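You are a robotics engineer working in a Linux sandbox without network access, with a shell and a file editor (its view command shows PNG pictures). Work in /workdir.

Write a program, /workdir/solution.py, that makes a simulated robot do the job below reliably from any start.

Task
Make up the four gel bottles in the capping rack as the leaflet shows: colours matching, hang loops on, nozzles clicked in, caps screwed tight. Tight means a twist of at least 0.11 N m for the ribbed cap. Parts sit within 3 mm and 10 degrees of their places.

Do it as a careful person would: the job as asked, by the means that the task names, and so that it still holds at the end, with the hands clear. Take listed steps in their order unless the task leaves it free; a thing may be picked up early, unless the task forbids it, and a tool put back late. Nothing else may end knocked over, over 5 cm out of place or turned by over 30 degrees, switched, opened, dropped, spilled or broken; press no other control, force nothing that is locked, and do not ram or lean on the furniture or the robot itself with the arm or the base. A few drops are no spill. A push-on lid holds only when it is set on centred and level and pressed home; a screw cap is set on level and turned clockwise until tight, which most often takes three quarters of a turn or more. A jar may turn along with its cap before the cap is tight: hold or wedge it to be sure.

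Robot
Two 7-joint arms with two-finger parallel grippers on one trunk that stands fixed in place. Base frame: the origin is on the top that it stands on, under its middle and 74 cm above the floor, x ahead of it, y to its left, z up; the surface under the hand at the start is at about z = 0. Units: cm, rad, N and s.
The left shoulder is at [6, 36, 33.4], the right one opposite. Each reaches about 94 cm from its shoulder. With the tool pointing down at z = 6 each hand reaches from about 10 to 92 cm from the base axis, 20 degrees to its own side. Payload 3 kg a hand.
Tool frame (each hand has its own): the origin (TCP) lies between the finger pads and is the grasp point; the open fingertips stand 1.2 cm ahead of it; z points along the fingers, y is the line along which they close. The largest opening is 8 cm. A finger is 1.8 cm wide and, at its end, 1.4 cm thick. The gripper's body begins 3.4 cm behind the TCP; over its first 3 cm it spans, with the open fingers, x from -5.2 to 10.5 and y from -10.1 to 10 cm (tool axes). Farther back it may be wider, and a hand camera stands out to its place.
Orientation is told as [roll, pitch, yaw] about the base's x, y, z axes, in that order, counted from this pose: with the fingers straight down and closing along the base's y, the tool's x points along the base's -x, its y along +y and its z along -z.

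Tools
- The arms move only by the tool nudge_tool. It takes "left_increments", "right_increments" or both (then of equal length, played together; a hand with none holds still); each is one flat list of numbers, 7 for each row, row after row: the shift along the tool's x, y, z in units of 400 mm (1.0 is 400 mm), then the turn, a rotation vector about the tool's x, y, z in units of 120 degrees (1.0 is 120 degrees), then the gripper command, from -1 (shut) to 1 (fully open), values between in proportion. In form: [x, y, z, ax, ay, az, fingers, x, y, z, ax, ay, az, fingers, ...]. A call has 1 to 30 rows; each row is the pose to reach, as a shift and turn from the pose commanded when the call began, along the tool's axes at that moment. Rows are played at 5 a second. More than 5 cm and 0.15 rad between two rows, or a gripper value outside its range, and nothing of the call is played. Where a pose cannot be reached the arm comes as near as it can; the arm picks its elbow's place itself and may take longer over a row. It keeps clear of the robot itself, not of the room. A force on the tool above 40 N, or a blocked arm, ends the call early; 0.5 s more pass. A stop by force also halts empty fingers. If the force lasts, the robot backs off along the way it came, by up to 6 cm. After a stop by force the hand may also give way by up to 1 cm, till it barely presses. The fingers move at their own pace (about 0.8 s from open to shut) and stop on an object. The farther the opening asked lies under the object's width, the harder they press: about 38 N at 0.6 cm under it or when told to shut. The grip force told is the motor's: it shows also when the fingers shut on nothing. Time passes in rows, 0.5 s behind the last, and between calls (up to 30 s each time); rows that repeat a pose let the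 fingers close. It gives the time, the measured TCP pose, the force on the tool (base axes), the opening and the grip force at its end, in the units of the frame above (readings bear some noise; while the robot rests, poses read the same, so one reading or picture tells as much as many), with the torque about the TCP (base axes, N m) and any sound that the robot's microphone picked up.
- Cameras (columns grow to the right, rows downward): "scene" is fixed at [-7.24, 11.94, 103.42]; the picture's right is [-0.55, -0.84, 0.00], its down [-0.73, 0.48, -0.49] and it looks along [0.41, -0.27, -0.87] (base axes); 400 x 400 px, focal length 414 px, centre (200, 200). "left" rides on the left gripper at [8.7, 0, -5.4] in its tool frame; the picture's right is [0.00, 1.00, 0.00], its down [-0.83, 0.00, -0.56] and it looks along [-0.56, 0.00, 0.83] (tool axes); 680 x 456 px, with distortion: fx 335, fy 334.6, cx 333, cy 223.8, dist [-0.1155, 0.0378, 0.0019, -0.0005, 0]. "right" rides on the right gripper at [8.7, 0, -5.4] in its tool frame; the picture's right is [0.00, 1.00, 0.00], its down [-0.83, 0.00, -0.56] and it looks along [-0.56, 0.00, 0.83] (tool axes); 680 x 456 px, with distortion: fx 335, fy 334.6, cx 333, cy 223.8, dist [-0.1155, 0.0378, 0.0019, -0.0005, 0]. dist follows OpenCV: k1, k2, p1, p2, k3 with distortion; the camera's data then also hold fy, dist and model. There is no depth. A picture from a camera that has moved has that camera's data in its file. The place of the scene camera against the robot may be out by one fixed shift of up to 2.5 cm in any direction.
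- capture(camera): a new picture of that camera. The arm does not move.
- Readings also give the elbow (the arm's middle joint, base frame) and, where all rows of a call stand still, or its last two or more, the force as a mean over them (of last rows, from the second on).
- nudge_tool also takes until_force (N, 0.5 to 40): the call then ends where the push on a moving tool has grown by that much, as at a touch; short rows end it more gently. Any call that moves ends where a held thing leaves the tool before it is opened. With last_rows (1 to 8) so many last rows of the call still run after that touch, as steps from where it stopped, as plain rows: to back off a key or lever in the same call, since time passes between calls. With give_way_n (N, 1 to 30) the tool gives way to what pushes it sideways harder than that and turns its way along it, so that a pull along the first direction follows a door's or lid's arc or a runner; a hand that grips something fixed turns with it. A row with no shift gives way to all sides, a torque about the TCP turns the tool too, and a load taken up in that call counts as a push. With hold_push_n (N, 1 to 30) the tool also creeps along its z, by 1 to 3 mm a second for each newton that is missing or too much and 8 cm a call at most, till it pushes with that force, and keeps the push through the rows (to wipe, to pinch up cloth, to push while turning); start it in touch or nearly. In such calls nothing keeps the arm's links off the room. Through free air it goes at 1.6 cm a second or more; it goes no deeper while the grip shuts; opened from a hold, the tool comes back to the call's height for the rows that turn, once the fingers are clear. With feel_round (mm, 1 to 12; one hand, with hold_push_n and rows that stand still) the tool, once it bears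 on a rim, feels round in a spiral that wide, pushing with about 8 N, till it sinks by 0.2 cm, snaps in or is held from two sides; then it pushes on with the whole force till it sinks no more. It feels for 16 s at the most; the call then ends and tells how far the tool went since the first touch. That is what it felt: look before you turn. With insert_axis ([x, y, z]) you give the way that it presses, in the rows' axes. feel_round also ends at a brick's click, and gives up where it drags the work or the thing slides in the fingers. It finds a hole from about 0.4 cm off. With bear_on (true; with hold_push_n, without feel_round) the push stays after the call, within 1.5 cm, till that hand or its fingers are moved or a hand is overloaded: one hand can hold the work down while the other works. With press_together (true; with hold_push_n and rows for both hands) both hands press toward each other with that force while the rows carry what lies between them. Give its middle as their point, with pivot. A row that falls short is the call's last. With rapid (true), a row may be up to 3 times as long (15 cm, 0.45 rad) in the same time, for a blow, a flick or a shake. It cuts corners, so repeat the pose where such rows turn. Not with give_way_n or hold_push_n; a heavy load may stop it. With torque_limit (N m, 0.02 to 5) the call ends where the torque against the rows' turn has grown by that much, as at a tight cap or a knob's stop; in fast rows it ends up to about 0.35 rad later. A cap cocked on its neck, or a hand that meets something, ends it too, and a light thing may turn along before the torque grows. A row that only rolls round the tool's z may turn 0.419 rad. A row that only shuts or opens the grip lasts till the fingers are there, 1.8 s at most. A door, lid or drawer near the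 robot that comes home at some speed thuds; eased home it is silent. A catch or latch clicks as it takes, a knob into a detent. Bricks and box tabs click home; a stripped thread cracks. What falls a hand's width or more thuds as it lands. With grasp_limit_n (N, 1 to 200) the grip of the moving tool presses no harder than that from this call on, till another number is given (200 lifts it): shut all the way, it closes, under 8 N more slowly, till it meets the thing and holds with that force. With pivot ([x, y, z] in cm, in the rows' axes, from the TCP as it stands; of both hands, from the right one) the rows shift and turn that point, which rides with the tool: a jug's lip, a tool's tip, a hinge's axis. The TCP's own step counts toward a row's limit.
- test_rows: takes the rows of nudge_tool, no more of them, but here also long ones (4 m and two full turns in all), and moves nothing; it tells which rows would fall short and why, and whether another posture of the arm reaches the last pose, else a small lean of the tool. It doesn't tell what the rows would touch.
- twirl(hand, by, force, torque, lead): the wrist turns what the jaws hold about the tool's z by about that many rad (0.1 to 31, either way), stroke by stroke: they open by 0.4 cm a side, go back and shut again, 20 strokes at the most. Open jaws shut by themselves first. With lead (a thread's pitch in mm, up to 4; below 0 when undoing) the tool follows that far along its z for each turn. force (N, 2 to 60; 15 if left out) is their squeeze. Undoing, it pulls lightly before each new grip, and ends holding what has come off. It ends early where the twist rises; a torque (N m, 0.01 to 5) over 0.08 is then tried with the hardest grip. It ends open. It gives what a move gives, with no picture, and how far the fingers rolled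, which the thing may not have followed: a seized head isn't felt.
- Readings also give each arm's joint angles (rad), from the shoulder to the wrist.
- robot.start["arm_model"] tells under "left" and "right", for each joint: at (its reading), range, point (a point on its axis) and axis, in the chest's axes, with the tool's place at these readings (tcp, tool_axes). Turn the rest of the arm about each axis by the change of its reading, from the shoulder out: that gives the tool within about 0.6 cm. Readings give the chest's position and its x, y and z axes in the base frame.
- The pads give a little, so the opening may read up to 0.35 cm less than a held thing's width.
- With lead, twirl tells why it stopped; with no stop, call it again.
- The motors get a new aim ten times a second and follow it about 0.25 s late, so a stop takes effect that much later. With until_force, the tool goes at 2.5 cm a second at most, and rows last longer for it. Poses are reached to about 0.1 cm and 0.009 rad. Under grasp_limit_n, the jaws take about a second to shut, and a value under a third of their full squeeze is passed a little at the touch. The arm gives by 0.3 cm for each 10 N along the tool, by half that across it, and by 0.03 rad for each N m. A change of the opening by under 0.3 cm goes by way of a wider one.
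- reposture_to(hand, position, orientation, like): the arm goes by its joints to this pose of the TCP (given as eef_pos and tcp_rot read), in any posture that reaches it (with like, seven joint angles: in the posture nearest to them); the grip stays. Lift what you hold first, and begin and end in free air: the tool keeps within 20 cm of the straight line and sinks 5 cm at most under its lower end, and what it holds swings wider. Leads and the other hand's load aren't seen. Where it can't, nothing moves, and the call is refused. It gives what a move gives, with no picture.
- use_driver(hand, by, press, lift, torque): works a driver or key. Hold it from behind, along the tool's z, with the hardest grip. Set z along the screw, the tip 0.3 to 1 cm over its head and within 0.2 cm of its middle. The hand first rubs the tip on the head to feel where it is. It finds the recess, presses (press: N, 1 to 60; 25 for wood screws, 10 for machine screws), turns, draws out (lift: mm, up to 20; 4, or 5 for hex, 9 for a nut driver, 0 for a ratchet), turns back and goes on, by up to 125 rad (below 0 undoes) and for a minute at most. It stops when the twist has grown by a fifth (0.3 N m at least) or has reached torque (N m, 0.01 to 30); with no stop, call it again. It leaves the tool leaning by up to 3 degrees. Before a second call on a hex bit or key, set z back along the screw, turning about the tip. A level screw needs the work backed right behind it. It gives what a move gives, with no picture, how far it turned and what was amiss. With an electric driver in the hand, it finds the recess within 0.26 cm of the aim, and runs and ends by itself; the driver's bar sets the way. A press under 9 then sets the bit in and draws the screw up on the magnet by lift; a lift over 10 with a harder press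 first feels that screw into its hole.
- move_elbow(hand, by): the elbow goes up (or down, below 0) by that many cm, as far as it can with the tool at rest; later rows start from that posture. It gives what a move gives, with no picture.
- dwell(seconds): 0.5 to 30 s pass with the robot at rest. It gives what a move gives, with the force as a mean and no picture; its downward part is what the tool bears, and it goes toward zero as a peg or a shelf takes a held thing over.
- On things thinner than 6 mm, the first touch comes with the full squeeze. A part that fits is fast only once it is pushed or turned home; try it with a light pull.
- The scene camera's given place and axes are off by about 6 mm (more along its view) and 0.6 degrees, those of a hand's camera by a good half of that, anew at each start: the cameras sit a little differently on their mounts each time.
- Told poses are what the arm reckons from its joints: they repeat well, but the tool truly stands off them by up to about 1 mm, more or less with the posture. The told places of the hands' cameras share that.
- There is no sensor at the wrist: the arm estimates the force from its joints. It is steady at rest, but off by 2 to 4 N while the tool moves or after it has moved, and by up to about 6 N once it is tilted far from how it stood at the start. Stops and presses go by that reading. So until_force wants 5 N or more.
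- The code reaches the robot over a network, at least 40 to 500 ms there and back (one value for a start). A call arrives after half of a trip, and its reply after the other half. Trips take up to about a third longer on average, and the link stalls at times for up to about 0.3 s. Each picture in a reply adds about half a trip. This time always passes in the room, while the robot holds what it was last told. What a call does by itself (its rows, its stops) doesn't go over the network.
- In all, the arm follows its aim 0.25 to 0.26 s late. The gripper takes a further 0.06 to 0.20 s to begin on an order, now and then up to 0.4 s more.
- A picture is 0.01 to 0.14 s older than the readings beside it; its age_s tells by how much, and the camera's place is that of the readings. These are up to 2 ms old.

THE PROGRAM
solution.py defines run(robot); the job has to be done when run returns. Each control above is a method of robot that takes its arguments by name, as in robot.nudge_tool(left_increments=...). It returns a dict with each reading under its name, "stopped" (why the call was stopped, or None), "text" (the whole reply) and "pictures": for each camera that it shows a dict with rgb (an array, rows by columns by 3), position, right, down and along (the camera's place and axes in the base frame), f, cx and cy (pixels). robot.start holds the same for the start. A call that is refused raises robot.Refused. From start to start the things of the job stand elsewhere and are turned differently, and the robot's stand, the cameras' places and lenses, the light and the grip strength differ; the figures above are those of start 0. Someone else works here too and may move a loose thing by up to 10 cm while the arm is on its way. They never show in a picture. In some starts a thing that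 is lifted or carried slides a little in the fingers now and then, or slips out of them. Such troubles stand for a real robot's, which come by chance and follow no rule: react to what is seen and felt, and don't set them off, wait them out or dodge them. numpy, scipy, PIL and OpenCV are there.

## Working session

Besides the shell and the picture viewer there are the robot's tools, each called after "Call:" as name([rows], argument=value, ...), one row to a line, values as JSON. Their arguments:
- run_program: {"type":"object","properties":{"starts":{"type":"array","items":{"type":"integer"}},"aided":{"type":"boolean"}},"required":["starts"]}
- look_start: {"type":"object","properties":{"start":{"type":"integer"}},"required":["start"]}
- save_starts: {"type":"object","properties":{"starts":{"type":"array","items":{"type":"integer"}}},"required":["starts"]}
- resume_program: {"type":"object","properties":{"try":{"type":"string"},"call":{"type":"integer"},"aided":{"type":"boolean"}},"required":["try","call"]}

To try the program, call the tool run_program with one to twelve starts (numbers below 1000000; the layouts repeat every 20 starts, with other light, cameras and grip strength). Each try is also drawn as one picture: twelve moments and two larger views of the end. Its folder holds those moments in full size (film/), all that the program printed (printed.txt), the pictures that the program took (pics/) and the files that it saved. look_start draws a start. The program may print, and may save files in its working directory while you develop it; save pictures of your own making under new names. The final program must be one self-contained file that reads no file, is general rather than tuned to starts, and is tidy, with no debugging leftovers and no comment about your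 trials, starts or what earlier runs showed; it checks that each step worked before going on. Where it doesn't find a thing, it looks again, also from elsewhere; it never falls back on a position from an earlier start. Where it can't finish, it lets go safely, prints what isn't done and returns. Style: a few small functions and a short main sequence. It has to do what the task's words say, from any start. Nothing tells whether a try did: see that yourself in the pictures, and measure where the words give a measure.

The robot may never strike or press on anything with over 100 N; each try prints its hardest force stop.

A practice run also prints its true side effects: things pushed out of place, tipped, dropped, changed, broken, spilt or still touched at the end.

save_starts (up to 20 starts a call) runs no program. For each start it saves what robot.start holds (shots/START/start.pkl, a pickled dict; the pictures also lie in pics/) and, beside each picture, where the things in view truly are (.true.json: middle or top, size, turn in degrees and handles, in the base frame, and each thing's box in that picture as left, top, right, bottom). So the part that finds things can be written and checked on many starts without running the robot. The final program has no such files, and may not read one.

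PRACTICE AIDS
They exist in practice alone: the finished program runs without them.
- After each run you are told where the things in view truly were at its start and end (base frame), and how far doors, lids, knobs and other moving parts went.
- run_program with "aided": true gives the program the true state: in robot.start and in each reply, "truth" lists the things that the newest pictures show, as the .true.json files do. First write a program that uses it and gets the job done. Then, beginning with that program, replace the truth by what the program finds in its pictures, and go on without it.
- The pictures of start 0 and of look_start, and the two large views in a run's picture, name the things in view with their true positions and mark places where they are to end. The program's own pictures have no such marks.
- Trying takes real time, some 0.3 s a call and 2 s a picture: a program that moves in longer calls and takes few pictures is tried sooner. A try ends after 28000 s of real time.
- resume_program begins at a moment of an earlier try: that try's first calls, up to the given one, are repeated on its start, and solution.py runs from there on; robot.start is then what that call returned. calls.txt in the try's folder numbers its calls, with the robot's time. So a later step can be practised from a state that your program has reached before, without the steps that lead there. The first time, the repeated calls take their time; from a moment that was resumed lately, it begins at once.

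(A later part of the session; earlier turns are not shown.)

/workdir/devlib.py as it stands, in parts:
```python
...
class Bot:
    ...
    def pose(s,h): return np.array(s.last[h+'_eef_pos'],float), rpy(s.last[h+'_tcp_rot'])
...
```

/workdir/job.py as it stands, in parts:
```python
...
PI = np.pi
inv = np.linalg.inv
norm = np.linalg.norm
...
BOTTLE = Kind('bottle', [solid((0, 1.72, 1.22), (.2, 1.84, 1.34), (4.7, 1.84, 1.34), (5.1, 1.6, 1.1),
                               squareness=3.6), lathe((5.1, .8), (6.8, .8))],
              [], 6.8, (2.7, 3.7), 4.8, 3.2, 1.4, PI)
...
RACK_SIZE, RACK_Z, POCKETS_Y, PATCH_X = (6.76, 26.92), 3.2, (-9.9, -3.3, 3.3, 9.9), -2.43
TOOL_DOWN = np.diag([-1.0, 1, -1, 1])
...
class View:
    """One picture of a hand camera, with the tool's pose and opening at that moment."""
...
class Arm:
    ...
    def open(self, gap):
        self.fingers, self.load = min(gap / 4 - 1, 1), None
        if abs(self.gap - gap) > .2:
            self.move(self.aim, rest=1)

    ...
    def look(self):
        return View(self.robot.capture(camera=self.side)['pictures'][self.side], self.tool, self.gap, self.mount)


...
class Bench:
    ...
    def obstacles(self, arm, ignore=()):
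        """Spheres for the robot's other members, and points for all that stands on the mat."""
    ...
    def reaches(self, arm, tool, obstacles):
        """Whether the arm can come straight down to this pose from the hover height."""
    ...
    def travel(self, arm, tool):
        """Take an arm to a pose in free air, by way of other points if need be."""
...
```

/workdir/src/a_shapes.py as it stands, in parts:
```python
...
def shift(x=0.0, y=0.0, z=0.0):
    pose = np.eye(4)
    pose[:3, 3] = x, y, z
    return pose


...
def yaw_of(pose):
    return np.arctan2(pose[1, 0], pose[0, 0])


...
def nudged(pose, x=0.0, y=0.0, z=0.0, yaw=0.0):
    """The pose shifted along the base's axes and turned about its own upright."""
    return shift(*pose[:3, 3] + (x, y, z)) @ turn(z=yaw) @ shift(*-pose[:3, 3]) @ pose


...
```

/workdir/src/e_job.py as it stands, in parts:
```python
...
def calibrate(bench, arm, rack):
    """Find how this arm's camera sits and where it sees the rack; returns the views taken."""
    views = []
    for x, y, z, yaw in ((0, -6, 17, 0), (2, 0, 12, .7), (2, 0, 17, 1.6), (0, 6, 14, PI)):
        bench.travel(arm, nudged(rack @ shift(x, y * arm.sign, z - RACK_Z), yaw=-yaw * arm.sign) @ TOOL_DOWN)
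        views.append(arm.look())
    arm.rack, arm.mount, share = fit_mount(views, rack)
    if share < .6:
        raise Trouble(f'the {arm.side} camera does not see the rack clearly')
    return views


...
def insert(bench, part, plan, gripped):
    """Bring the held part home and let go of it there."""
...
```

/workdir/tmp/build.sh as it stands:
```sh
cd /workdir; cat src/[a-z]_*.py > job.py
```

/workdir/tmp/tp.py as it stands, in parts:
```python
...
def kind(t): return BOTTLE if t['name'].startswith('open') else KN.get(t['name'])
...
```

```bash
cd /workdir; python3 - <<'E'
p='src/e_job.py'; s=open(p).read()
s=s.replace('''    views = []
    for x, y, z, yaw in ((0, -6, 17, 0), (2, 0, 12, .7), (2, 0, 17, 1.6), (0, 6, 14, PI)):
        bench.travel(arm, nudged(rack @ shift(x, y * arm.sign, z - RACK_Z), yaw=-yaw * arm.sign) @ TOOL_DOWN)
        views.append(arm.look())
''','''    views, obstacles = [], bench.obstacles(arm)
    for x, y, z, yaw in ((0, -6, 17, 0), (2, 0, 12, .7), (2, 0, 17, 1.6), (0, 6, 14, PI)):
        poses = [nudged(rack @ shift(x, (y - away) * arm.sign, z - RACK_Z), yaw=-yaw * arm.sign) @ TOOL_DOWN
                 for away in (0, 4, 8, 12)]
        bench.travel(arm, next((pose for pose in poses if bench.reaches(arm, pose, obstacles)), poses[-1]))
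        views.append(arm.look())
''')
open(p,'w').write(s)
E
sh tmp/build.sh
cat > dev.py <<'E'
"""Development harness: logging proxy around the robot and tracing of job functions."""
import sys, time, pickle, traceback, functools
import numpy as np
np.set_printoptions(precision=2, suppress=True, linewidth=200)
class Proxy:
    def __init__(s, robot):
        s._r=robot; s.start=robot.start; s.Refused=robot.Refused; s.n=0; s.t=0; s.truth=robot.start.get('truth'); s.pics=0
    def __getattr__(s, name):
        f=getattr(s._r,name)
        def g(**kw):
            s.n+=1
            try: r=f(**kw)
            except s.Refused as e:
                print(f'  #{s.n} {name} REFUSED {e}'); raise
            s.t=r.get('time',s.t)
            if r.get('truth') is not None: s.truth=r['truth']
            if name=='capture':
                print(f'  #{s.n} capture {kw["camera"]}'); return r
            h=kw.get('hand') or ('left' if 'left_increments' in kw else 'right')
            ex={k:v for k,v in kw.items() if k not in('hand','left_increments','right_increments','position','orientation','like')}
            txt=r.get('text',''); heard=[l for l in txt.split('\n') if 'heard' in l or 'leant' in l]
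            if h+'_eef_pos' in r:
                print(f'  #{s.n} t{s.t:.1f} {name[:6]} {h[0]} {r[h+"_eef_pos"]} rot{r[h+"_tcp_rot"]} F{r[h+"_force"]} gap {r[h+"_finger_gap"]} {ex or ""} {"STOP "+r["stopped"][:90] if r["stopped"] else ""} {heard or ""}')
            return r
        return g
def trace(job,name,fmt,owner=None):
    owner=owner or job; f=getattr(owner,name)
    @functools.wraps(f)
    def g(*a,**k):
        t=time.process_time(); r=f(*a,**k)
        m=fmt(r,*a,**k)
        if m: print(f'{name} ({time.process_time()-t:.1f}s): {m}')
        return r
    setattr(owner,name,g)
def P(job,pose):
    if pose is None: return 'None'
    return f'{pose[:3,3]} yaw {np.degrees(job.yaw_of(pose)):.1f} zz {pose[2,2]:.3f}'
def near(px,pose,kind=None):
    if not px.truth or pose is None: return ''
    ts=[t for t in px.truth if 'centre' in t and (kind is None or kind.name.split()[-1] in t['name'])]
    if not ts: return ''
    t=min(ts,key=lambda t:np.linalg.norm(np.array(t['centre'][:2])-pose[:2,3]))
    return f' | true {t["name"]} {t["centre"]} yaw {t.get("yaw")} {t.get("size")}'
E
cat > solution.py <<'E'
import sys; sys.path.insert(0,'/workdir')
import importlib, job, dev, devtrace
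def run(robot):
    importlib.reload(job); importlib.reload(dev); importlib.reload(devtrace)
    px=dev.Proxy(robot); devtrace.install(job,px)
    job.run(px)
E
cat > devtrace.py <<'E'
from dev import *
def install(job,px):
    p=lambda x:P(job,x)
    trace(job,'refine',lambda r,views,kind,pose,*a:f'{kind.name} {p(r[0])} share {r[1]:.2f}'+near(px,r[0],kind))
    trace(job,'fit_rack',lambda r,views,rack,*a:f'{p(r[0])} d{(r[0]-rack)[:3,3]} share {r[1]:.2f}')
    trace(job,'fit_mount',lambda r,*a:f'{p(r[0])} mount {r[1][:3]} {np.degrees(r[1][3:])} share {r[2]:.2f}')
    trace(job,'in_hand',lambda r,view,part,grasp:f'{part} {r[0]} share {r[1]:.2f} pose {p(view.tool@job.inv(grasp))}'+near(px,view.tool@job.inv(grasp),part.kind))
    trace(job,'spot',lambda r,bench,part,views:f'{part} {p(r)}' if r is not None else '')
    trace(job,'plan',lambda r,bench,part:f'{part} '+(f'{r.arm.side} cost {r.cost:.1f} lean {np.degrees(np.arccos(-r.grasp[2,2])):.0f}' if r else 'None'),job.Bench)
    trace(job,'sight',lambda r,bench,part,plan:f'=== {part} {r}')
    trace(job,'insert',lambda r,bench,part,plan,g:f'=== {part} at {p(part.pose)}'+near(px,part.pose,part.kind))
E
```

```text
(no output)
```

Call:
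run_program(starts=[0,6], aided=true)

```text
start 0: the program ran to its end; ended at 885 s after 454 calls; force stops 0; side effects: none; picture: runs/018_start0/film.png
truly, at the start (base frame, cm): open mint bottle middle [40.9, 8.4, 4.0], turned -59.0 degrees; hang loop middle [30.7, -34.1, 1.6], turned 0.0 degrees; open lemon bottle middle [20.0, 22.3, 4.0], turned 7.0 degrees; hang loop middle [37.2, -34.1, 1.6], turned 0.0 degrees; open rose bottle middle [36.4, 30.1, 4.0], turned 171.0 degrees; hang loop middle [36.2, -27.1, 1.6], turned 0.0 degrees; open lavender bottle middle [38.3, 25.1, 4.0], turned 96.0 degrees; hang loop middle [29.7, -27.1, 1.6], turned 0.0 degrees; dropper nozzle middle [40.8, -12.0, 1.6], turned -146.0 degrees; ribbed cap middle [21.3, -29.1, 2.1], turned 98.0 degrees; dropper nozzle middle [46.1, 19.4, 1.6], turned -102.0 degrees; ribbed cap middle [44.8, 1.2, 2.1], turned -178.0 degrees; dropper nozzle middle [19.2, -17.3, 1.6], turned -85.0 degrees; ribbed cap middle [26.9, -40.0, 2.1], turned 45.0 degrees; dropper nozzle middle [45.8, 4.8, 1.6], turned 60.0 degrees; ribbed cap middle [47.2, -3.2, 2.1], turned 69.0 degrees
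truly, at the end (base frame, cm): open mint bottle middle [28.3, 3.2, 5.0], turned 36.0 degrees; hang loop middle [30.7, -34.1, 1.6], turned 0.0 degrees; open lemon bottle middle [30.4, -3.4, 6.6], turned 0.0 degrees; hang loop middle [37.2, -34.1, 1.6], turned 0.0 degrees; open rose bottle middle [28.2, -10.0, 5.0], turned 143.0 degrees; hang loop middle [36.2, -27.1, 1.6], turned 0.0 degrees; open lavender bottle middle [30.5, -16.7, 6.6], turned 0.0 degrees; hang loop middle [29.7, -27.1, 1.6], turned 0.0 degrees; dropper nozzle middle [40.8, -12.0, 1.6], turned -146.0 degrees; ribbed cap middle [21.3, -29.1, 2.1], turned 98.0 degrees; dropper nozzle middle [46.1, 19.4, 1.6], turned -102.0 degrees; ribbed cap middle [44.8, 1.2, 2.1], turned -178.0 degrees; dropper nozzle middle [19.2, -17.3, 1.6], turned -85.0 degrees; ribbed cap middle [26.9, -40.0, 2.1], turned 45.0 degrees; dropper nozzle middle [45.8, 4.8, 1.6], turned 60.0 degrees; ribbed cap middle [47.2, -3.2, 2.1], turned 69.0 degrees
19 capture right
  #420 t795.5 repost r [33.04, 20.6, 24.03] rot[-0.009, 0.002, -0.004] F[0.8, -2.8, 1.6] gap 8.0   
  #421 capture right
  #422 t801.1 repost r [45.05, 20.5, 23.95] rot[0.002, 0.0, -3.14] F[1.0, -1.6, 0.9] gap 8.0   
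  #423 capture right
  #424 t806.6 repost r [33.04, 2.55, 24.02] rot[-0.002, -0.002, 0.001] F[1.6, 0.2, 0.9] gap 8.0   
  #425 capture right
  #426 t813.2 repost r [44.99, 2.5, 24.0] rot[0.003, 0.0, -3.14] F[-0.2, -0.9, 0.6] gap 8.0   
  #427 capture right
  #428 t818.9 repost r [32.97, -15.6, 24.02] rot[0.0, -0.002, 0.0] F[0.9, -0.2, 0.7] gap 8.0   
  #429 capture right
  #430 t825.0 repost r [44.96, -15.5, 23.99] rot[0.002, -0.004, -3.14] F[-1.4, -1.2, -1.4] gap 8.0   
  #431 capture right
  #432 t829.2 repost r [44.99, -33.51, 23.98] rot[-0.002, -0.002, 3.141] F[0.8, 1.6, -0.4] gap 8.0   
  #433 capture right
Trouble: no bottle can be reached
  #434 t836.5 repost r [43.21, -6.46, 31.7] rot[-0.005, 0.588, -0.002] F[-0.7, -4.9, 0.4] gap 8.0   
  #435 capture right
  #436 t838.8 repost r [43.21, 18.48, 31.66] rot[0.0, 0.587, -0.003] F[-0.8, -3.9, 2.1] gap 8.0   
  #437 capture right
  #438 t841.6 repost r [43.16, -31.54, 31.7] rot[0.0, 0.588, 0.002] F[-0.9, -1.9, 1.0] gap 8.0   
  #439 capture right
  #440 t844.3 repost r [32.98, 20.5, 23.99] rot[0.0, 0.001, -0.003] F[1.8, -2.0, -0.1] gap 8.0   
  #441 capture right
  #442 t849.9 repost r [44.98, 20.47, 24.01] rot[-0.004, -0.002, -3.142] F[-0.3, 1.9, 1.3] gap 8.0   
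  #443 capture right
  #444 t855.2 repost r [33.03, 2.51, 24.04] rot[0.003, 0.0, 0.0] F[1.1, 0.8, -1.0] gap 8.0   
  #445 capture right
  #446 t861.0 repost r [44.99, 2.52, 23.99] rot[0.0, -0.002, 3.141] F[0.7, -0.1, 1.4] gap 8.0   
  #447 capture right
  #448 t866.7 repost r [32.98, -15.55, 23.97] rot[0.002, -0.003, 0.002] F[0.8, 1.0, 1.1] gap 8.0   
  #449 capture right
  #450 t872.9 repost r [44.96, -15.52, 24.04] rot[0.0, -0.002, 3.138] F[-1.1, 0.3, 0.4] gap 8.0   
  #451 capture right
  #452 t878.1 repost r [45.05, -33.43, 24.04] rot[0.0, -0.002, 3.14] F[0.5, -0.9, 1.0] gap 8.0   
  #453 capture right
Trouble: no bottle can be reached
Giving up: not every bottle is in its place
  #454 t885.1 repost r [32.05, -34.89, 53.03] rot[0.003, -0.002, 0.003] F[0.2, 0.0, -1.0] gap 8.0   
Not done: green bottle, yellow bottle, pink bottle, purple bottle, green hang loop, yellow hang loop, pink hang loop, purple hang loop, green nozzle, yellow nozzle, pink nozzle, purple nozzle, green cap, yellow cap, pink cap, purple cap

start 6: the program ran to its end; ended at 951 s after 458 calls; force stops 0; side effects: none; picture: runs/018_start6/film.png
truly, at the start (base frame, cm): hang loop middle [30.7, -24.1, 1.6], turned 0.0 degrees; open lemon bottle middle [23.5, 20.6, 4.0], turned -79.0 degrees; hang loop middle [37.2, -24.1, 1.6], turned 0.0 degrees; open rose bottle middle [40.4, 27.9, 4.0], turned -165.0 degrees; hang loop middle [36.2, -17.1, 1.6], turned 0.0 degrees; open lavender bottle middle [27.7, 38.9, 4.0], turned -108.0 degrees; hang loop middle [29.7, -17.1, 1.6], turned 0.0 degrees; dropper nozzle middle [39.2, -27.4, 1.6], turned -163.0 degrees; ribbed cap middle [23.7, -28.5, 2.1], turned -119.0 degrees; dropper nozzle middle [46.4, 21.7, 1.6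], turned -67.0 degrees; ribbed cap middle [23.4, -10.5, 2.1], turned -149.0 degrees; dropper nozzle middle [35.9, 19.7, 1.6], turned 121.0 degrees; ribbed cap middle [51.2, 6.4, 2.1], turned -27.0 degrees; dropper nozzle middle [51.8, -4.1, 1.6], turned 44.0 degrees; ribbed cap middle [48.9, -8.5, 2.1], turned 45.0 degrees; bottling leaflet middle [63.9, 3.4, 13.3], turned -90.0 degrees
truly, at the end (base frame, cm): open mint bottle middle [28.3, 13.1, 5.0], turned -36.0 degrees; hang loop middle [30.7, -24.1, 1.6], turned 0.0 degrees; open lemon bottle middle [28.3, 6.6, 5.0], turned -36.0 degrees; hang loop middle [37.2, -24.1, 1.6], turned 0.0 degrees; open rose bottle middle [28.3, 0.0, 5.0], turned -36.0 degrees; hang loop middle [36.2, -17.1, 1.6], turned 0.0 degrees; open lavender bottle middle [28.3, -6.6, 5.0], turned 38.0 degrees; hang loop middle [29.7, -17.1, 1.6], turned 0.0 degrees; dropper nozzle middle [39.2, -27.4, 1.6], turned -163.0 degrees; ribbed cap middle [23.7, -28.5, 2.1], turned -119.0 degrees; dropper nozzle middle [46.4, 21.7, 1.6], turned -67.0 degrees; ribbed cap middle [23.4, -10.5, 2.1], turned -149.0 degrees; dropper nozzle middle [35.9, 19.7, 1.6], turned 121.0 degrees; ribbed cap middle [51.2, 6.4, 2.1], turned -27.0 degrees; dropper nozzle middle [51.8, -4.1, 1.6], turned 44.0 degrees; ribbed cap middle [48.9, -8.5, 2.1], turned 45.0 degrees
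7.99   
  #424 capture left
  #425 t856.7 repost l [32.76, 12.51, 23.98] rot[0.004, 0.0, 0.0] F[2.0, 0.6, -0.3] gap 7.99   
  #426 capture left
  #427 t862.4 repost l [44.76, 12.55, 23.99] rot[0.001, 0.002, 3.14] F[1.9, 0.4, 1.9] gap 7.99   
  #428 capture left
  #429 t868.8 repost l [32.77, -5.47, 23.97] rot[-0.002, -0.002, 0.0] F[3.4, -1.1, 0.2] gap 7.99   
  #430 capture left
  #431 t875.0 repost l [44.77, -5.44, 23.99] rot[0.004, -0.001, -3.138] F[0.2, 0.8, -0.5] gap 7.99   
  #432 capture left
  #433 t881.6 repost l [32.8, -23.47, 24.0] rot[0.002, 0.002, 0.002] F[2.1, 0.6, 1.2] gap 7.99   
  #434 capture left
  #435 t888.1 repost l [44.79, -23.47, 24.06] rot[-0.003, 0.0, -3.14] F[1.4, -0.7, 0.5] gap 7.99   
  #436 capture left
Trouble: no bottle can be reached
  #437 t894.0 repost l [43.04, 3.53, 31.66] rot[-0.003, 0.588, -0.005] F[2.0, 0.6, 0.2] gap 7.99   
  #438 capture left
  #439 t896.4 repost l [43.05, 28.42, 31.71] rot[-0.002, 0.59, -0.001] F[1.3, 1.1, -1.2] gap 7.99   
  #440 capture left
  #441 t900.0 repost l [42.97, -21.48, 31.65] rot[-0.002, 0.588, -0.001] F[1.7, 2.0, 1.2] gap 7.99   
  #442 capture left
  #443 t906.2 repost l [44.75, 30.52, 24.02] rot[-0.001, 0.0, -3.14] F[2.4, 1.2, 2.4] gap 7.99   
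  #444 capture left
  #445 t912.3 repost l [32.78, 12.48, 24.02] rot[-0.004, -0.001, -0.002] F[1.3, -0.3, 0.8] gap 7.99   
  #446 capture left
  #447 t917.9 repost l [44.71, 12.51, 24.0] rot[-0.002, -0.002, 3.14] F[2.2, 3.0, 0.4] gap 7.99   
  #448 capture left
  #449 t924.2 repost l [32.77, -5.48, 24.0] rot[0.004, 0.0, 0.002] F[2.3, 1.1, 1.6] gap 7.99   
  #450 capture left
  #451 t930.3 repost l [44.76, -5.53, 23.99] rot[-0.002, -0.002, -3.138] F[2.2, 0.8, 0.8] gap 7.99   
  #452 capture left
  #453 t936.9 repost l [32.71, -23.47, 23.98] rot[-0.002, 0.0, -0.002] F[1.8, 0.4, 2.2] gap 7.99   
  #454 capture left
  #455 t943.4 repost l [44.76, -23.47, 23.95] rot[-0.003, -0.002, -3.136] F[3.7, 0.0, -0.4] gap 7.99   
  #456 capture left
Trouble: no bottle can be reached
Giving up: not every bottle is in its place
  #457 t949.0 repost l [37.04, 30.03, 32.01] rot[0.002, -0.003, -0.002] F[-0.1, -0.6, 1.9] gap 7.99   
  #458 t950.6 repost l [32.0, 34.99, 52.96] rot[0.002, -0.007, -0.003] F[2.4, 0.3, -0.2] gap 7.99   
Not done: green bottle, yellow bottle, pink bottle, purple bottle, green hang loop, yellow hang loop, pink hang loop, purple hang loop, green nozzle, yellow nozzle, pink nozzle, purple nozzle, green cap, yellow cap, pink cap, purple cap
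```

```bash
cd /workdir; cut -c1-230 runs/018_start0/printed.txt | grep -v "^spot\|capture" | sed -n 1,75p
```

```text
  #1 t2.1 repost l [37.0, 30.04, 32.03] rot[-0.002, -0.006, -0.004] F[1.8, -0.5, -0.9] gap 8.0   
  #2 t3.8 repost l [31.99, 34.94, 53.04] rot[0.0, -0.007, 0.0] F[0.9, 0.5, -1.2] gap 8.0   
  #3 t5.3 repost r [41.19, -23.98, 31.66] rot[-0.003, 0.59, -0.003] F[-0.6, -3.5, 0.7] gap 8.0   
  #5 t7.7 repost r [41.3, 3.93, 31.67] rot[-0.003, 0.588, -0.005] F[-1.8, -3.3, 1.6] gap 8.0   
fit_rack (0.0s): [30.07 -6.24  2.81] yaw -0.1 zz 1.000 d[-0.18  0.01 -0.39] share 0.94
  #7 t11.4 repost r [30.1, -0.17, 16.97] rot[0.0, 0.0, 0.0] F[1.0, 0.0, 0.6] gap 8.0   
  #9 t13.5 repost r [32.1, -6.3, 11.97] rot[-0.002, 0.002, 0.702] F[1.1, 1.3, 0.2] gap 8.0   
  #11 t15.6 repost r [32.08, -6.24, 17.0] rot[0.002, 0.003, 1.602] F[0.2, 0.1, -1.4] gap 8.0   
  #13 t18.7 repost r [30.06, -12.21, 13.99] rot[0.0, -0.005, 3.142] F[1.3, -0.4, -0.8] gap 8.0   
fit_mount (0.2s): [30.44 -6.63  3.2 ] yaw -0.0 zz 1.000 mount [-0.06  0.29 -0.48] [-0.11 -0.35 -0.18] share 0.98
  #15 t23.3 repost r [31.96, -35.04, 53.04] rot[-0.003, 0.0, -0.005] F[0.5, -0.5, -1.1] gap 8.0   
  #16 t25.9 repost l [35.38, -12.68, 19.95] rot[0.003, -0.003, 0.0] F[0.7, -0.2, -0.5] gap 8.0   
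  #17 t26.9 repost l [30.41, -12.66, 17.01] rot[0.0, -0.005, -0.001] F[1.5, -0.8, 0.5] gap 8.0   
  #19 t28.9 repost l [32.48, -6.64, 12.01] rot[-0.005, -0.002, -0.698] F[1.2, -1.0, -1.0] gap 8.0   
  #21 t31.1 repost l [32.42, -6.62, 17.01] rot[-0.002, 0.0, -1.6] F[0.5, -1.0, -2.3] gap 8.0   
  #23 t34.2 repost l [30.41, -0.64, 14.05] rot[0.002, 0.003, 3.141] F[1.8, -0.7, 0.6] gap 8.0   
fit_mount (0.2s): [30.38 -6.5   3.2 ] yaw 0.2 zz 1.000 mount [ 0.09  0.09 -0.25] [ 0.05  0.28 -0.67] share 0.96
  #25 t38.9 repost l [43.2, 1.55, 31.66] rot[0.004, 0.59, 0.0] F[-0.3, -0.7, -2.1] gap 8.0   
  #27 t41.1 repost l [43.18, 21.5, 31.7] rot[-0.002, 0.59, 0.0] F[1.8, 0.5, -1.7] gap 8.0   
plan (0.0s): green bottle right cost 1.0 lean 0
plan (0.1s): yellow bottle right cost 6.4 lean 26
plan (0.0s): pink bottle left cost 4.8 lean 9
plan (0.0s): purple bottle left cost 1.8 lean 9
  #29 t45.9 repost l [32.02, 35.02, 53.03] rot[0.0, -0.002, 0.002] F[0.2, -0.1, -0.8] gap 8.0   
  #30 t47.5 nudge_ r [32.02, -34.97, 52.99] rot[-0.003, 0.0, -0.003] F[-0.2, -1.3, -0.8] gap 3.8   
  #31 t50.3 repost r [40.92, 8.73, 13.9] rot[0.0, 0.004, 2.178] F[0.0, -1.6, 0.0] gap 3.8   
refine (0.0s): bottle [40.99  8.36  0.6 ] yaw 120.0 zz 1.000 share 0.72 | true open mint bottle [40.9, 8.4, 4.0] yaw -59.0 [3.7, 2.7, 6.8]
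  #33 t51.5 nudge_ r [40.97, 8.42, 9.72] rot[-0.002, 0.0, 2.091] F[0.0, -2.5, -0.6] gap 3.8   
refine (0.0s): bottle [41.01  8.28  0.76] yaw 121.2 zz 1.000 share 0.83 | true open mint bottle [40.9, 8.4, 4.0] yaw -59.0 [3.7, 2.7, 6.8]
sight (0.3s): === green bottle True
  #35 t52.5 nudge_ r [41.05, 8.27, 9.41] rot[-0.001, 0.002, 2.117] F[-0.2, -2.2, 1.6] gap 3.8   
  #36 t54.7 nudge_ r [41.04, 8.3, 5.6] rot[-0.001, 0.002, 2.115] F[1.9, -0.6, 0.1] gap 3.8 {'until_force': 8}  
  #37 t56.3 nudge_ r [41.03, 8.3, 5.6] rot[-0.001, 0.002, 2.115] F[1.6, -0.8, 3.3] gap 2.6 {'grasp_limit_n': 24}  
  #39 t58.1 nudge_ r [40.99, 8.29, 16.89] rot[0.0, 0.002, 2.115] F[-0.1, -1.1, -1.7] gap 2.6   
  #40 t61.9 repost r [30.47, 3.29, 16.83] rot[-0.002, 0.005, 0.003] F[1.3, -1.6, 0.5] gap 2.6   
in_hand (0.0s): green bottle [ 0.02  0.03 -0.01] share 0.64 pose [41.03  8.3   0.76] yaw 121.2 zz 1.000 | true open mint bottle [30.6, 3.3, 15.2] yaw 180.0 [3.7, 2.7, 6.8]
in_hand (0.0s): green bottle [ 0.24 -0.05  0.03] share 0.29 pose [30.45  3.28 11.99] yaw 0.1 zz 1.000 | true open mint bottle [30.6, 3.3, 15.2] yaw 180.0 [3.7, 2.7, 6.8]
fit_rack (0.0s): [30.41 -6.62  3.18] yaw 0.0 zz 1.000 d[-0.03  0.01 -0.02] share 0.96
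  #42 t63.5 nudge_ r [30.49, 3.29, 8.63] rot[-0.002, 0.005, 0.003] F[1.6, -1.4, 0.8] gap 2.6   
  #43 t64.9 nudge_ r [30.43, 3.28, 8.21] rot[-0.002, 0.005, 0.003] F[1.3, 0.7, 0.8] gap 2.6 {'until_force': 7} STOP stopped in row 4 (right hand): the force on the tool changed by as much as was asked; the  
  #44 t65.7 nudge_ r [30.41, 3.26, 8.61] rot[-0.002, 0.005, 0.003] F[1.4, -0.5, -1.0] gap 2.6   
  #45 t67.1 nudge_ r [30.5, 3.31, 8.21] rot[-0.002, 0.005, 0.003] F[1.0, 0.1, 0.6] gap 2.6 {'until_force': 7} STOP stopped in row 4 (right hand): the force on the tool changed by as much as was asked; the  
  #46 t67.9 nudge_ r [30.36, 3.27, 8.58] rot[-0.002, 0.005, 0.003] F[-0.4, -1.6, -0.7] gap 2.6   
  #47 t69.2 nudge_ r [30.32, 3.33, 8.2] rot[-0.002, 0.005, 0.003] F[0.0, 0.2, 0.9] gap 2.6 {'until_force': 7} STOP stopped in row 4 (right hand): the force on the tool changed by as much as was asked; the  
  #48 t70.0 nudge_ r [30.48, 3.34, 8.62] rot[-0.003, 0.005, 0.003] F[1.0, -2.0, -0.3] gap 2.6   
  #49 t71.4 nudge_ r [30.51, 3.4, 8.2] rot[-0.002, 0.005, 0.003] F[0.6, -0.9, 0.7] gap 2.6 {'until_force': 7} STOP stopped in row 4 (right hand): the force on the tool changed by as much as was asked; the  
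  #50 t72.2 nudge_ r [30.39, 3.24, 8.6] rot[-0.002, 0.005, 0.003] F[0.4, -0.9, -1.6] gap 2.6   
  #51 t73.5 nudge_ r [30.41, 3.26, 8.21] rot[-0.002, 0.005, 0.003] F[1.3, -1.0, 0.4] gap 2.6 {'until_force': 7} STOP stopped in row 4 (right hand): the force on the tool changed by as much as was asked; the  
  #52 t74.3 nudge_ r [30.37, 3.38, 8.62] rot[-0.002, 0.005, 0.003] F[0.5, -2.4, -2.3] gap 2.6   
  #53 t75.7 nudge_ r [30.42, 3.43, 8.2] rot[-0.002, 0.005, 0.003] F[1.8, -0.3, 1.7] gap 2.6 {'until_force': 7} STOP stopped in row 4 (right hand): the force on the tool changed by as much as was asked; the  
  #54 t76.5 nudge_ r [30.39, 3.19, 8.55] rot[-0.002, 0.005, 0.003] F[0.5, -1.4, -0.6] gap 2.6   
  #55 t78.0 nudge_ r [30.46, 3.23, 8.18] rot[-0.002, 0.005, 0.003] F[0.5, -1.0, 1.3] gap 2.6 {'until_force': 7} STOP stopped in row 5 (right hand): the force on the tool changed by as much as was asked; the  
  #56 t78.8 nudge_ r [30.59, 3.28, 8.61] rot[-0.003, 0.005, 0.003] F[0.2, 0.7, -0.7] gap 2.6   
  #57 t80.3 nudge_ r [30.6, 3.31, 8.18] rot[-0.002, 0.005, 0.003] F[-0.2, -0.7, 0.0] gap 2.6 {'until_force': 7} STOP stopped in row 4 (right hand): the force on the tool changed by as much as was asked; the  
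  #58 t81.1 nudge_ r [30.23, 3.3, 8.55] rot[-0.002, 0.005, 0.003] F[1.5, -0.3, -0.9] gap 2.6   
  #59 t82.5 nudge_ r [30.27, 3.34, 8.18] rot[-0.002, 0.005, 0.003] F[1.6, -2.5, 1.3] gap 2.6 {'until_force': 7} STOP stopped in row 4 (right hand): the force on the tool changed by as much as was asked; the  
  #60 t83.3 nudge_ r [30.47, 3.47, 8.63] rot[-0.002, 0.005, 0.003] F[0.3, -0.5, -1.4] gap 2.6   
  #61 t84.7 nudge_ r [30.5, 3.49, 8.2] rot[-0.002, 0.005, 0.003] F[-0.2, -3.1, 1.9] gap 2.6 {'until_force': 7} STOP stopped in row 4 (right hand): the force on the tool changed by as much as was asked; the  
  #62 t85.5 nudge_ r [30.31, 3.16, 8.56] rot[-0.002, 0.005, 0.003] F[2.0, 0.4, -0.4] gap 2.6   
  #63 t86.8 nudge_ r [30.31, 3.2, 8.17] rot[-0.002, 0.005, 0.003] F[0.0, -1.4, 1.0] gap 2.6 {'until_force': 7} STOP stopped in row 4 (right hand): the force on the tool changed by as much as was asked; the  
  #64 t87.6 nudge_ r [30.3, 3.45, 8.64] rot[-0.003, 0.005, 0.003] F[-0.1, -3.3, -0.5] gap 2.6   
  #65 t89.0 nudge_ r [30.33, 3.5, 8.16] rot[-0.002, 0.005, 0.003] F[-0.9, -1.0, 0.3] gap 2.6 {'until_force': 7} STOP stopped in row 4 (right hand): the force on the tool changed by as much as was asked; the  
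  #66 t89.8 nudge_ r [30.53, 3.16, 8.59] rot[-0.002, 0.005, 0.003] F[0.8, -0.3, -0.8] gap 2.6   
  #67 t91.2 nudge_ r [30.52, 3.16, 8.18] rot[-0.002, 0.005, 0.003] F[0.9, -0.2, 0.3] gap 2.6 {'until_force': 7} STOP stopped in row 4 (right hand): the force on the tool changed by as much as was asked; the  
Trouble: the green bottle does not go home
  #68 t92.4 nudge_ r [30.52, 3.16, 8.17] rot[-0.002, 0.005, 0.003] F[1.1, -0.1, 0.3] gap 3.7   
  #69 t93.6 nudge_ r [30.47, 3.11, 13.98] rot[-0.002, 0.005, 0.003] F[-0.2, -1.5, -0.8] gap 3.7   
  #70 t95.9 repost r [43.21, -6.52, 31.69] rot[0.0, 0.592, 0.0] F[-1.4, -2.8, -1.1] gap 3.7   
  #72 t98.1 repost r [43.19, 18.53, 31.63] rot[-0.001, 0.588, 0.002] F[-0.1, -4.5, 0.0] gap 3.7   
  #74 t101.0 repost r [43.25, -31.5, 31.7] rot[0.0, 0.59, 0.0] F[-0.7, -2.4, 0.1] gap 3.7   
  #76 t104.4 repost r [33.0, 20.53, 24.01] rot[-0.005, 0.0, -0.002] F[1.1, -0.2, -1.0] gap 3.7   
  #78 t109.9 repost r [44.95, 20.52, 24.06] rot[-0.002, 0.003, -3.138] F[-0.3, -1.7, -0.8] gap 3.7   
  #80 t115.9 repost r [33.0, 2.45, 24.01] rot[-0.002, 0.004, -0.002] F[1.2, -0.5, 0.5] gap 3.7   
  #82 t121.5 repost r [45.01, 2.53, 24.03] rot[0.002, 0.002, 3.142] F[0.9, -0.5, 0.1] gap 3.7   
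  #84 t126.7 repost r [32.99, -15.51, 24.0] rot[0.002, -0.002, 0.0] F[0.9, 0.8, 0.0] gap 3.7   
```

```bash
cd /workdir; python3 - <<'E'
p='src/d_bench.py'; s=open(p).read()
s=s.replace("yaws = np.arange(0, 2 * PI, part.kind.repeat) if part.kind.repeat else \\","yaws = np.arange(0, 2 * PI, part.kind.repeat) + PI / 2 * (part.kind is BOTTLE) if part.kind.repeat else \\")
open(p,'w').write(s)
E
sh tmp/build.sh
cat > solution.py <<'E'
import sys; sys.path.insert(0,'/workdir')
import importlib, job, dev, devtrace
def run(robot):
    importlib.reload(job); importlib.reload(dev); importlib.reload(devtrace)
    dev.main(job, devtrace, robot)
E
cat >> dev.py <<'E'
def main(job,devtrace,robot):
    import builtins
    log=open('log.txt','w',buffering=1); real=builtins.print
    def lp(*a,**k): real(*a,**k,file=log)
    def both(*a,**k): real(*a,**k); lp(*a,**k)
    globals()['print']=lp; devtrace.print=lp; job.print=both
    px=Proxy(robot); px.store=[]; devtrace.install(job,px)
    try: job.run(px)
    except Exception:
        lp(traceback.format_exc()); real(traceback.format_exc()[-600:])
    finally: pickle.dump(px.store,open('store.pkl','wb'))
E
cat >> devtrace.py <<'E'
    def vd(v): return dict(pic=v.pic,tool=v.tool,camera=v.camera,gap=v.gap,mount=v.mount,truth=v.truth)
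    old=job.View.__init__
    def init(s,picture,tool,gap,mount):
        old(s,picture,tool,gap,mount); s.pic=picture; s.gap=gap; s.mount=mount; s.truth=px.truth; s.n=px.n
    job.View.__init__=init
    def keep(name,fn):
        f=getattr(job,name)
        def g(*a,**k):
            r=f(*a,**k); px.store.append((name,px.n,fn(r,*a,**k))); return r
        setattr(job,name,g)
    keep('in_hand',lambda r,view,part,grasp:dict(view=vd(view),kind=part.kind.name,colour=part.colour,grasp=grasp,r=r))
    keep('refine',lambda r,views,kind,pose,*a:dict(views=[vd(v) for v in views],kind=kind.name,pose=pose,r=r))
E
cd tmp; timeout 570 python3 tp.py
```

```text
0 6.0 69 [16] RR(2.6,9d)L(2.8,9d)L(11.5,43d) LLLL(2.6,0d) LLLR RLLL(5.0,9d) 
1 5.3 69 [15] RRR(2.7,0d)R(7.9,26d) LLLL(2.6,9d) RRRL(2.8,9d) LLLL(4.5,17d) 
2 5.8 66 [14] LLLL(9.0,43d) LLLL LLRR LLLL(3.9,17d) 
3 5.9 69 [15] LRRR LLLL LLR(2.8,9d)R(3.6,17d) LLLL 
4 6.6 71 [16] LLLR(4.0,9d) LLL(2.6,0d)L(3.4,0d) RRRR RLL(3.0,0d)L(3.5,9d) 
5 10.2 73 [16] LRRR(3.6,17d) LLLL(2.6,0d) RRRR(3.1,9d) RLLL(5.4,26d) 
6 4.4 69 [15] RRRR(7.3,9d) LLLL LRRL LLLL 
7 6.7 67 [14] RRR(4.3,9d)L(4.6,17d) LLLL LR(2.8,9d)R(3.1,9d)R(3.6,17d) RRRL(3.2,0d) 
8 3.9 71 [16] LRRR LLLL(2.6,0d) LRRR LLL(2.7,0d)R(4.6,17d) 
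9 5.1 69 [16] RRRL(2.8,9d) LLLL(3.9,0d) LLRR RRR(3.6,17d)L(4.8,9d) 
10 3.8 66 [15] LRL(2.8,9d)L(11.5,43d) LLLL(2.6,9d) LLLR(2.8,9d) RRRR 
11 9.7 81 [15] RL(2.8,9d)R(4.6,17d)R(11.2,43d) LLLL R(2.8,9d)R(3.6,17d)L(4.1,9d)R(6.8,26d) RRL(3.4,0d)L(3.7,17d) 
12 11.7 77 [15] RRL(5.4,17d)R(7.7,17d) LLLL LL(2.5,0d)R(2.8,9d)L(6.1,17d) LRRR(6.7,17d) 
13 7.1 71 [16] LLRR L(2.6,0d)LL(2.6,0d) !!pink hang loop [ 35.4 -27.1]  RRRL(2.8,9d) LLLL 
14 5.1 68 [15] RRRR(7.4,9d) LLLL LLLR(2.8,9d) RRRL(2.4,0d) 
15 10.3 70 [15] RRL(2.8,9d)L(4.3,9d) LLLL(3.6,17d) LRRL(8.2,34d) RRRR(5.8,26d) 
16 6.0 73 [16] LRRL(2.8,9d) LLLL(2.6,0d) LLLR RLR(2.8,9d)R(7.2,34d) 
17 6.1 68 [15] RRRR LLLL LLL(3.1,9d)R(7.0,26d) RRRR 
18 9.4 75 [15] RRRR(6.9,9d) LLLL(3.4,0d) RRRL(2.8,9d) LLRL(7.5,17d) 
19 16.7 69 [16] LL(7.9,26d)L(7.9,26d)L(9.0,43d) LLLL(4.0,17d) RRRR(8.7,26d) RRLL(4.0,17d) 
```

Call:
run_program(starts=[0,6], aided=true)

```text
start 0: the program ran to its end; ended at 137 s after 88 calls; force stops 0; side effects: none; picture: runs/019_start0/film.png
truly, at the start (base frame, cm): open mint bottle middle [40.9, 8.4, 4.0], turned -59.0 degrees; hang loop middle [30.7, -34.1, 1.6], turned 0.0 degrees; open lemon bottle middle [20.0, 22.3, 4.0], turned 7.0 degrees; hang loop middle [37.2, -34.1, 1.6], turned 0.0 degrees; open rose bottle middle [36.4, 30.1, 4.0], turned 171.0 degrees; hang loop middle [36.2, -27.1, 1.6], turned 0.0 degrees; open lavender bottle middle [38.3, 25.1, 4.0], turned 96.0 degrees; hang loop middle [29.7, -27.1, 1.6], turned 0.0 degrees; dropper nozzle middle [40.8, -12.0, 1.6], turned -146.0 degrees; ribbed cap middle [21.3, -29.1, 2.1], turned 98.0 degrees; dropper nozzle middle [46.1, 19.4, 1.6], turned -102.0 degrees; ribbed cap middle [44.8, 1.2, 2.1], turned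 -178.0 degrees; dropper nozzle middle [19.2, -17.3, 1.6], turned -85.0 degrees; ribbed cap middle [26.9, -40.0, 2.1], turned 45.0 degrees; dropper nozzle middle [45.8, 4.8, 1.6], turned 60.0 degrees; ribbed cap middle [47.2, -3.2, 2.1], turned 69.0 degrees
truly, at the end (base frame, cm): open mint bottle middle [30.4, 3.3, 4.8], turned -91.0 degrees; hang loop middle [30.7, -34.1, 1.6], turned 0.0 degrees; open lemon bottle middle [20.0, 22.3, 4.0], turned 7.0 degrees; hang loop middle [37.2, -34.1, 1.6], turned 0.0 degrees; open rose bottle middle [30.4, -9.9, 4.8], turned -91.0 degrees; hang loop middle [36.2, -27.1, 1.6], turned 0.0 degrees; open lavender bottle middle [30.4, -16.4, 4.8], turned 90.0 degrees; hang loop middle [29.7, -27.1, 1.6], turned 0.0 degrees; dropper nozzle middle [40.8, -12.0, 1.6], turned -146.0 degrees; ribbed cap middle [21.3, -29.1, 2.1], turned 98.0 degrees; dropper nozzle middle [46.1, 19.4, 1.6], turned -102.0 degrees; ribbed cap middle [44.8, 1.2, 2.1], turned -178.0 degrees; dropper nozzle middle [19.2, -17.3, 1.6], turned -85.0 degrees; ribbed cap middle [26.9, -40.0, 2.1], turned 45.0 degrees; dropper nozzle middle [45.8, 4.8, 1.6], turned 60.0 degrees; ribbed cap middle [47.2, -3.2, 2.1], turned 69.0 degrees
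Trouble: no bottle can be reached
Trouble: no bottle can be reached
Trouble: no bottle can be reached
Trouble: no bottle can be reached
Trouble: no bottle can be reached
Trouble: no bottle can be reached
Trouble: no bottle can be reached
Trouble: no bottle can be reached
Trouble: no bottle can be reached
Trouble: no bottle can be reached
Trouble: no bottle can be reached
Giving up: not every bottle is in its place
Not done: yellow bottle, green hang loop, yellow hang loop, pink hang loop, purple hang loop, green nozzle, yellow nozzle, pink nozzle, purple nozzle, green cap, yellow cap, pink cap, purple cap

start 6: the program ran to its end; ended at 285 s after 223 calls; force stops 0; side effects: none; picture: runs/019_start6/film.png
truly, at the start (base frame, cm): hang loop middle [30.7, -24.1, 1.6], turned 0.0 degrees; open lemon bottle middle [23.5, 20.6, 4.0], turned -79.0 degrees; hang loop middle [37.2, -24.1, 1.6], turned 0.0 degrees; open rose bottle middle [40.4, 27.9, 4.0], turned -165.0 degrees; hang loop middle [36.2, -17.1, 1.6], turned 0.0 degrees; open lavender bottle middle [27.7, 38.9, 4.0], turned -108.0 degrees; hang loop middle [29.7, -17.1, 1.6], turned 0.0 degrees; dropper nozzle middle [39.2, -27.4, 1.6], turned -163.0 degrees; ribbed cap middle [23.7, -28.5, 2.1], turned -119.0 degrees; dropper nozzle middle [46.4, 21.7, 1.6], turned -67.0 degrees; ribbed cap middle [23.4, -10.5, 2.1], turned -149.0 degrees; dropper nozzle middle [35.9, 19.7, 1.6], turned 121.0 degrees; ribbed cap middle [51.2, 6.4, 2.1], turned -27.0 degrees; dropper nozzle middle [51.8, -4.1, 1.6], turned 44.0 degrees; ribbed cap middle [48.9, -8.5, 2.1], turned 45.0 degrees; bottling leaflet middle [63.9, 3.4, 13.3], turned -90.0 degrees
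truly, at the end (base frame, cm): open mint bottle middle [30.3, 13.3, 4.8], turned -90.0 degrees; hang loop middle [31.2, 13.3, 6.8], turned 0.0 degrees; open lemon bottle middle [30.4, 6.7, 4.8], turned -90.0 degrees; hang loop middle [31.2, 6.7, 6.8], turned 0.0 degrees; open rose bottle middle [30.4, 0.1, 4.8], turned -91.0 degrees; hang loop middle [31.1, 0.0, 6.8], turned -2.0 degrees; open lavender bottle middle [30.4, -6.6, 4.8], turned -90.0 degrees; hang loop middle [35.5, -1.5, 1.2], turned 67.0 degrees; dropper nozzle middle [39.2, -27.4, 1.6], turned -163.0 degrees; ribbed cap middle [23.7, -28.5, 2.1], turned -119.0 degrees; dropper nozzle middle [46.4, 21.7, 1.6], turned -67.0 degrees; ribbed cap middle [23.4, -10.5, 2.1], turned -149.0 degrees; dropper nozzle middle [35.9, 19.7, 1.6], turned 121.0 degrees; ribbed cap middle [51.2, 6.4, 2.1], turned -27.0 degrees; dropper nozzle middle [51.8, -4.1, 1.6], turned 44.0 degrees; ribbed cap middle [48.9, -8.5, 2.1], turned 45.0 degrees
Trouble: the purple hang loop does not go home
Trouble: no hang loop can be reached
Trouble: no hang loop can be reached
Trouble: no hang loop can be reached
Trouble: no hang loop can be reached
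Trouble: no hang loop can be reached
Trouble: no hang loop can be reached
Trouble: no hang loop can be reached
Trouble: no hang loop can be reached
Trouble: no hang loop can be reached
Trouble: no hang loop can be reached
Giving up: not every hang loop is in its place
Not done: purple hang loop, green nozzle, yellow nozzle, pink nozzle, purple nozzle, green cap, yellow cap, pink cap, purple cap
```

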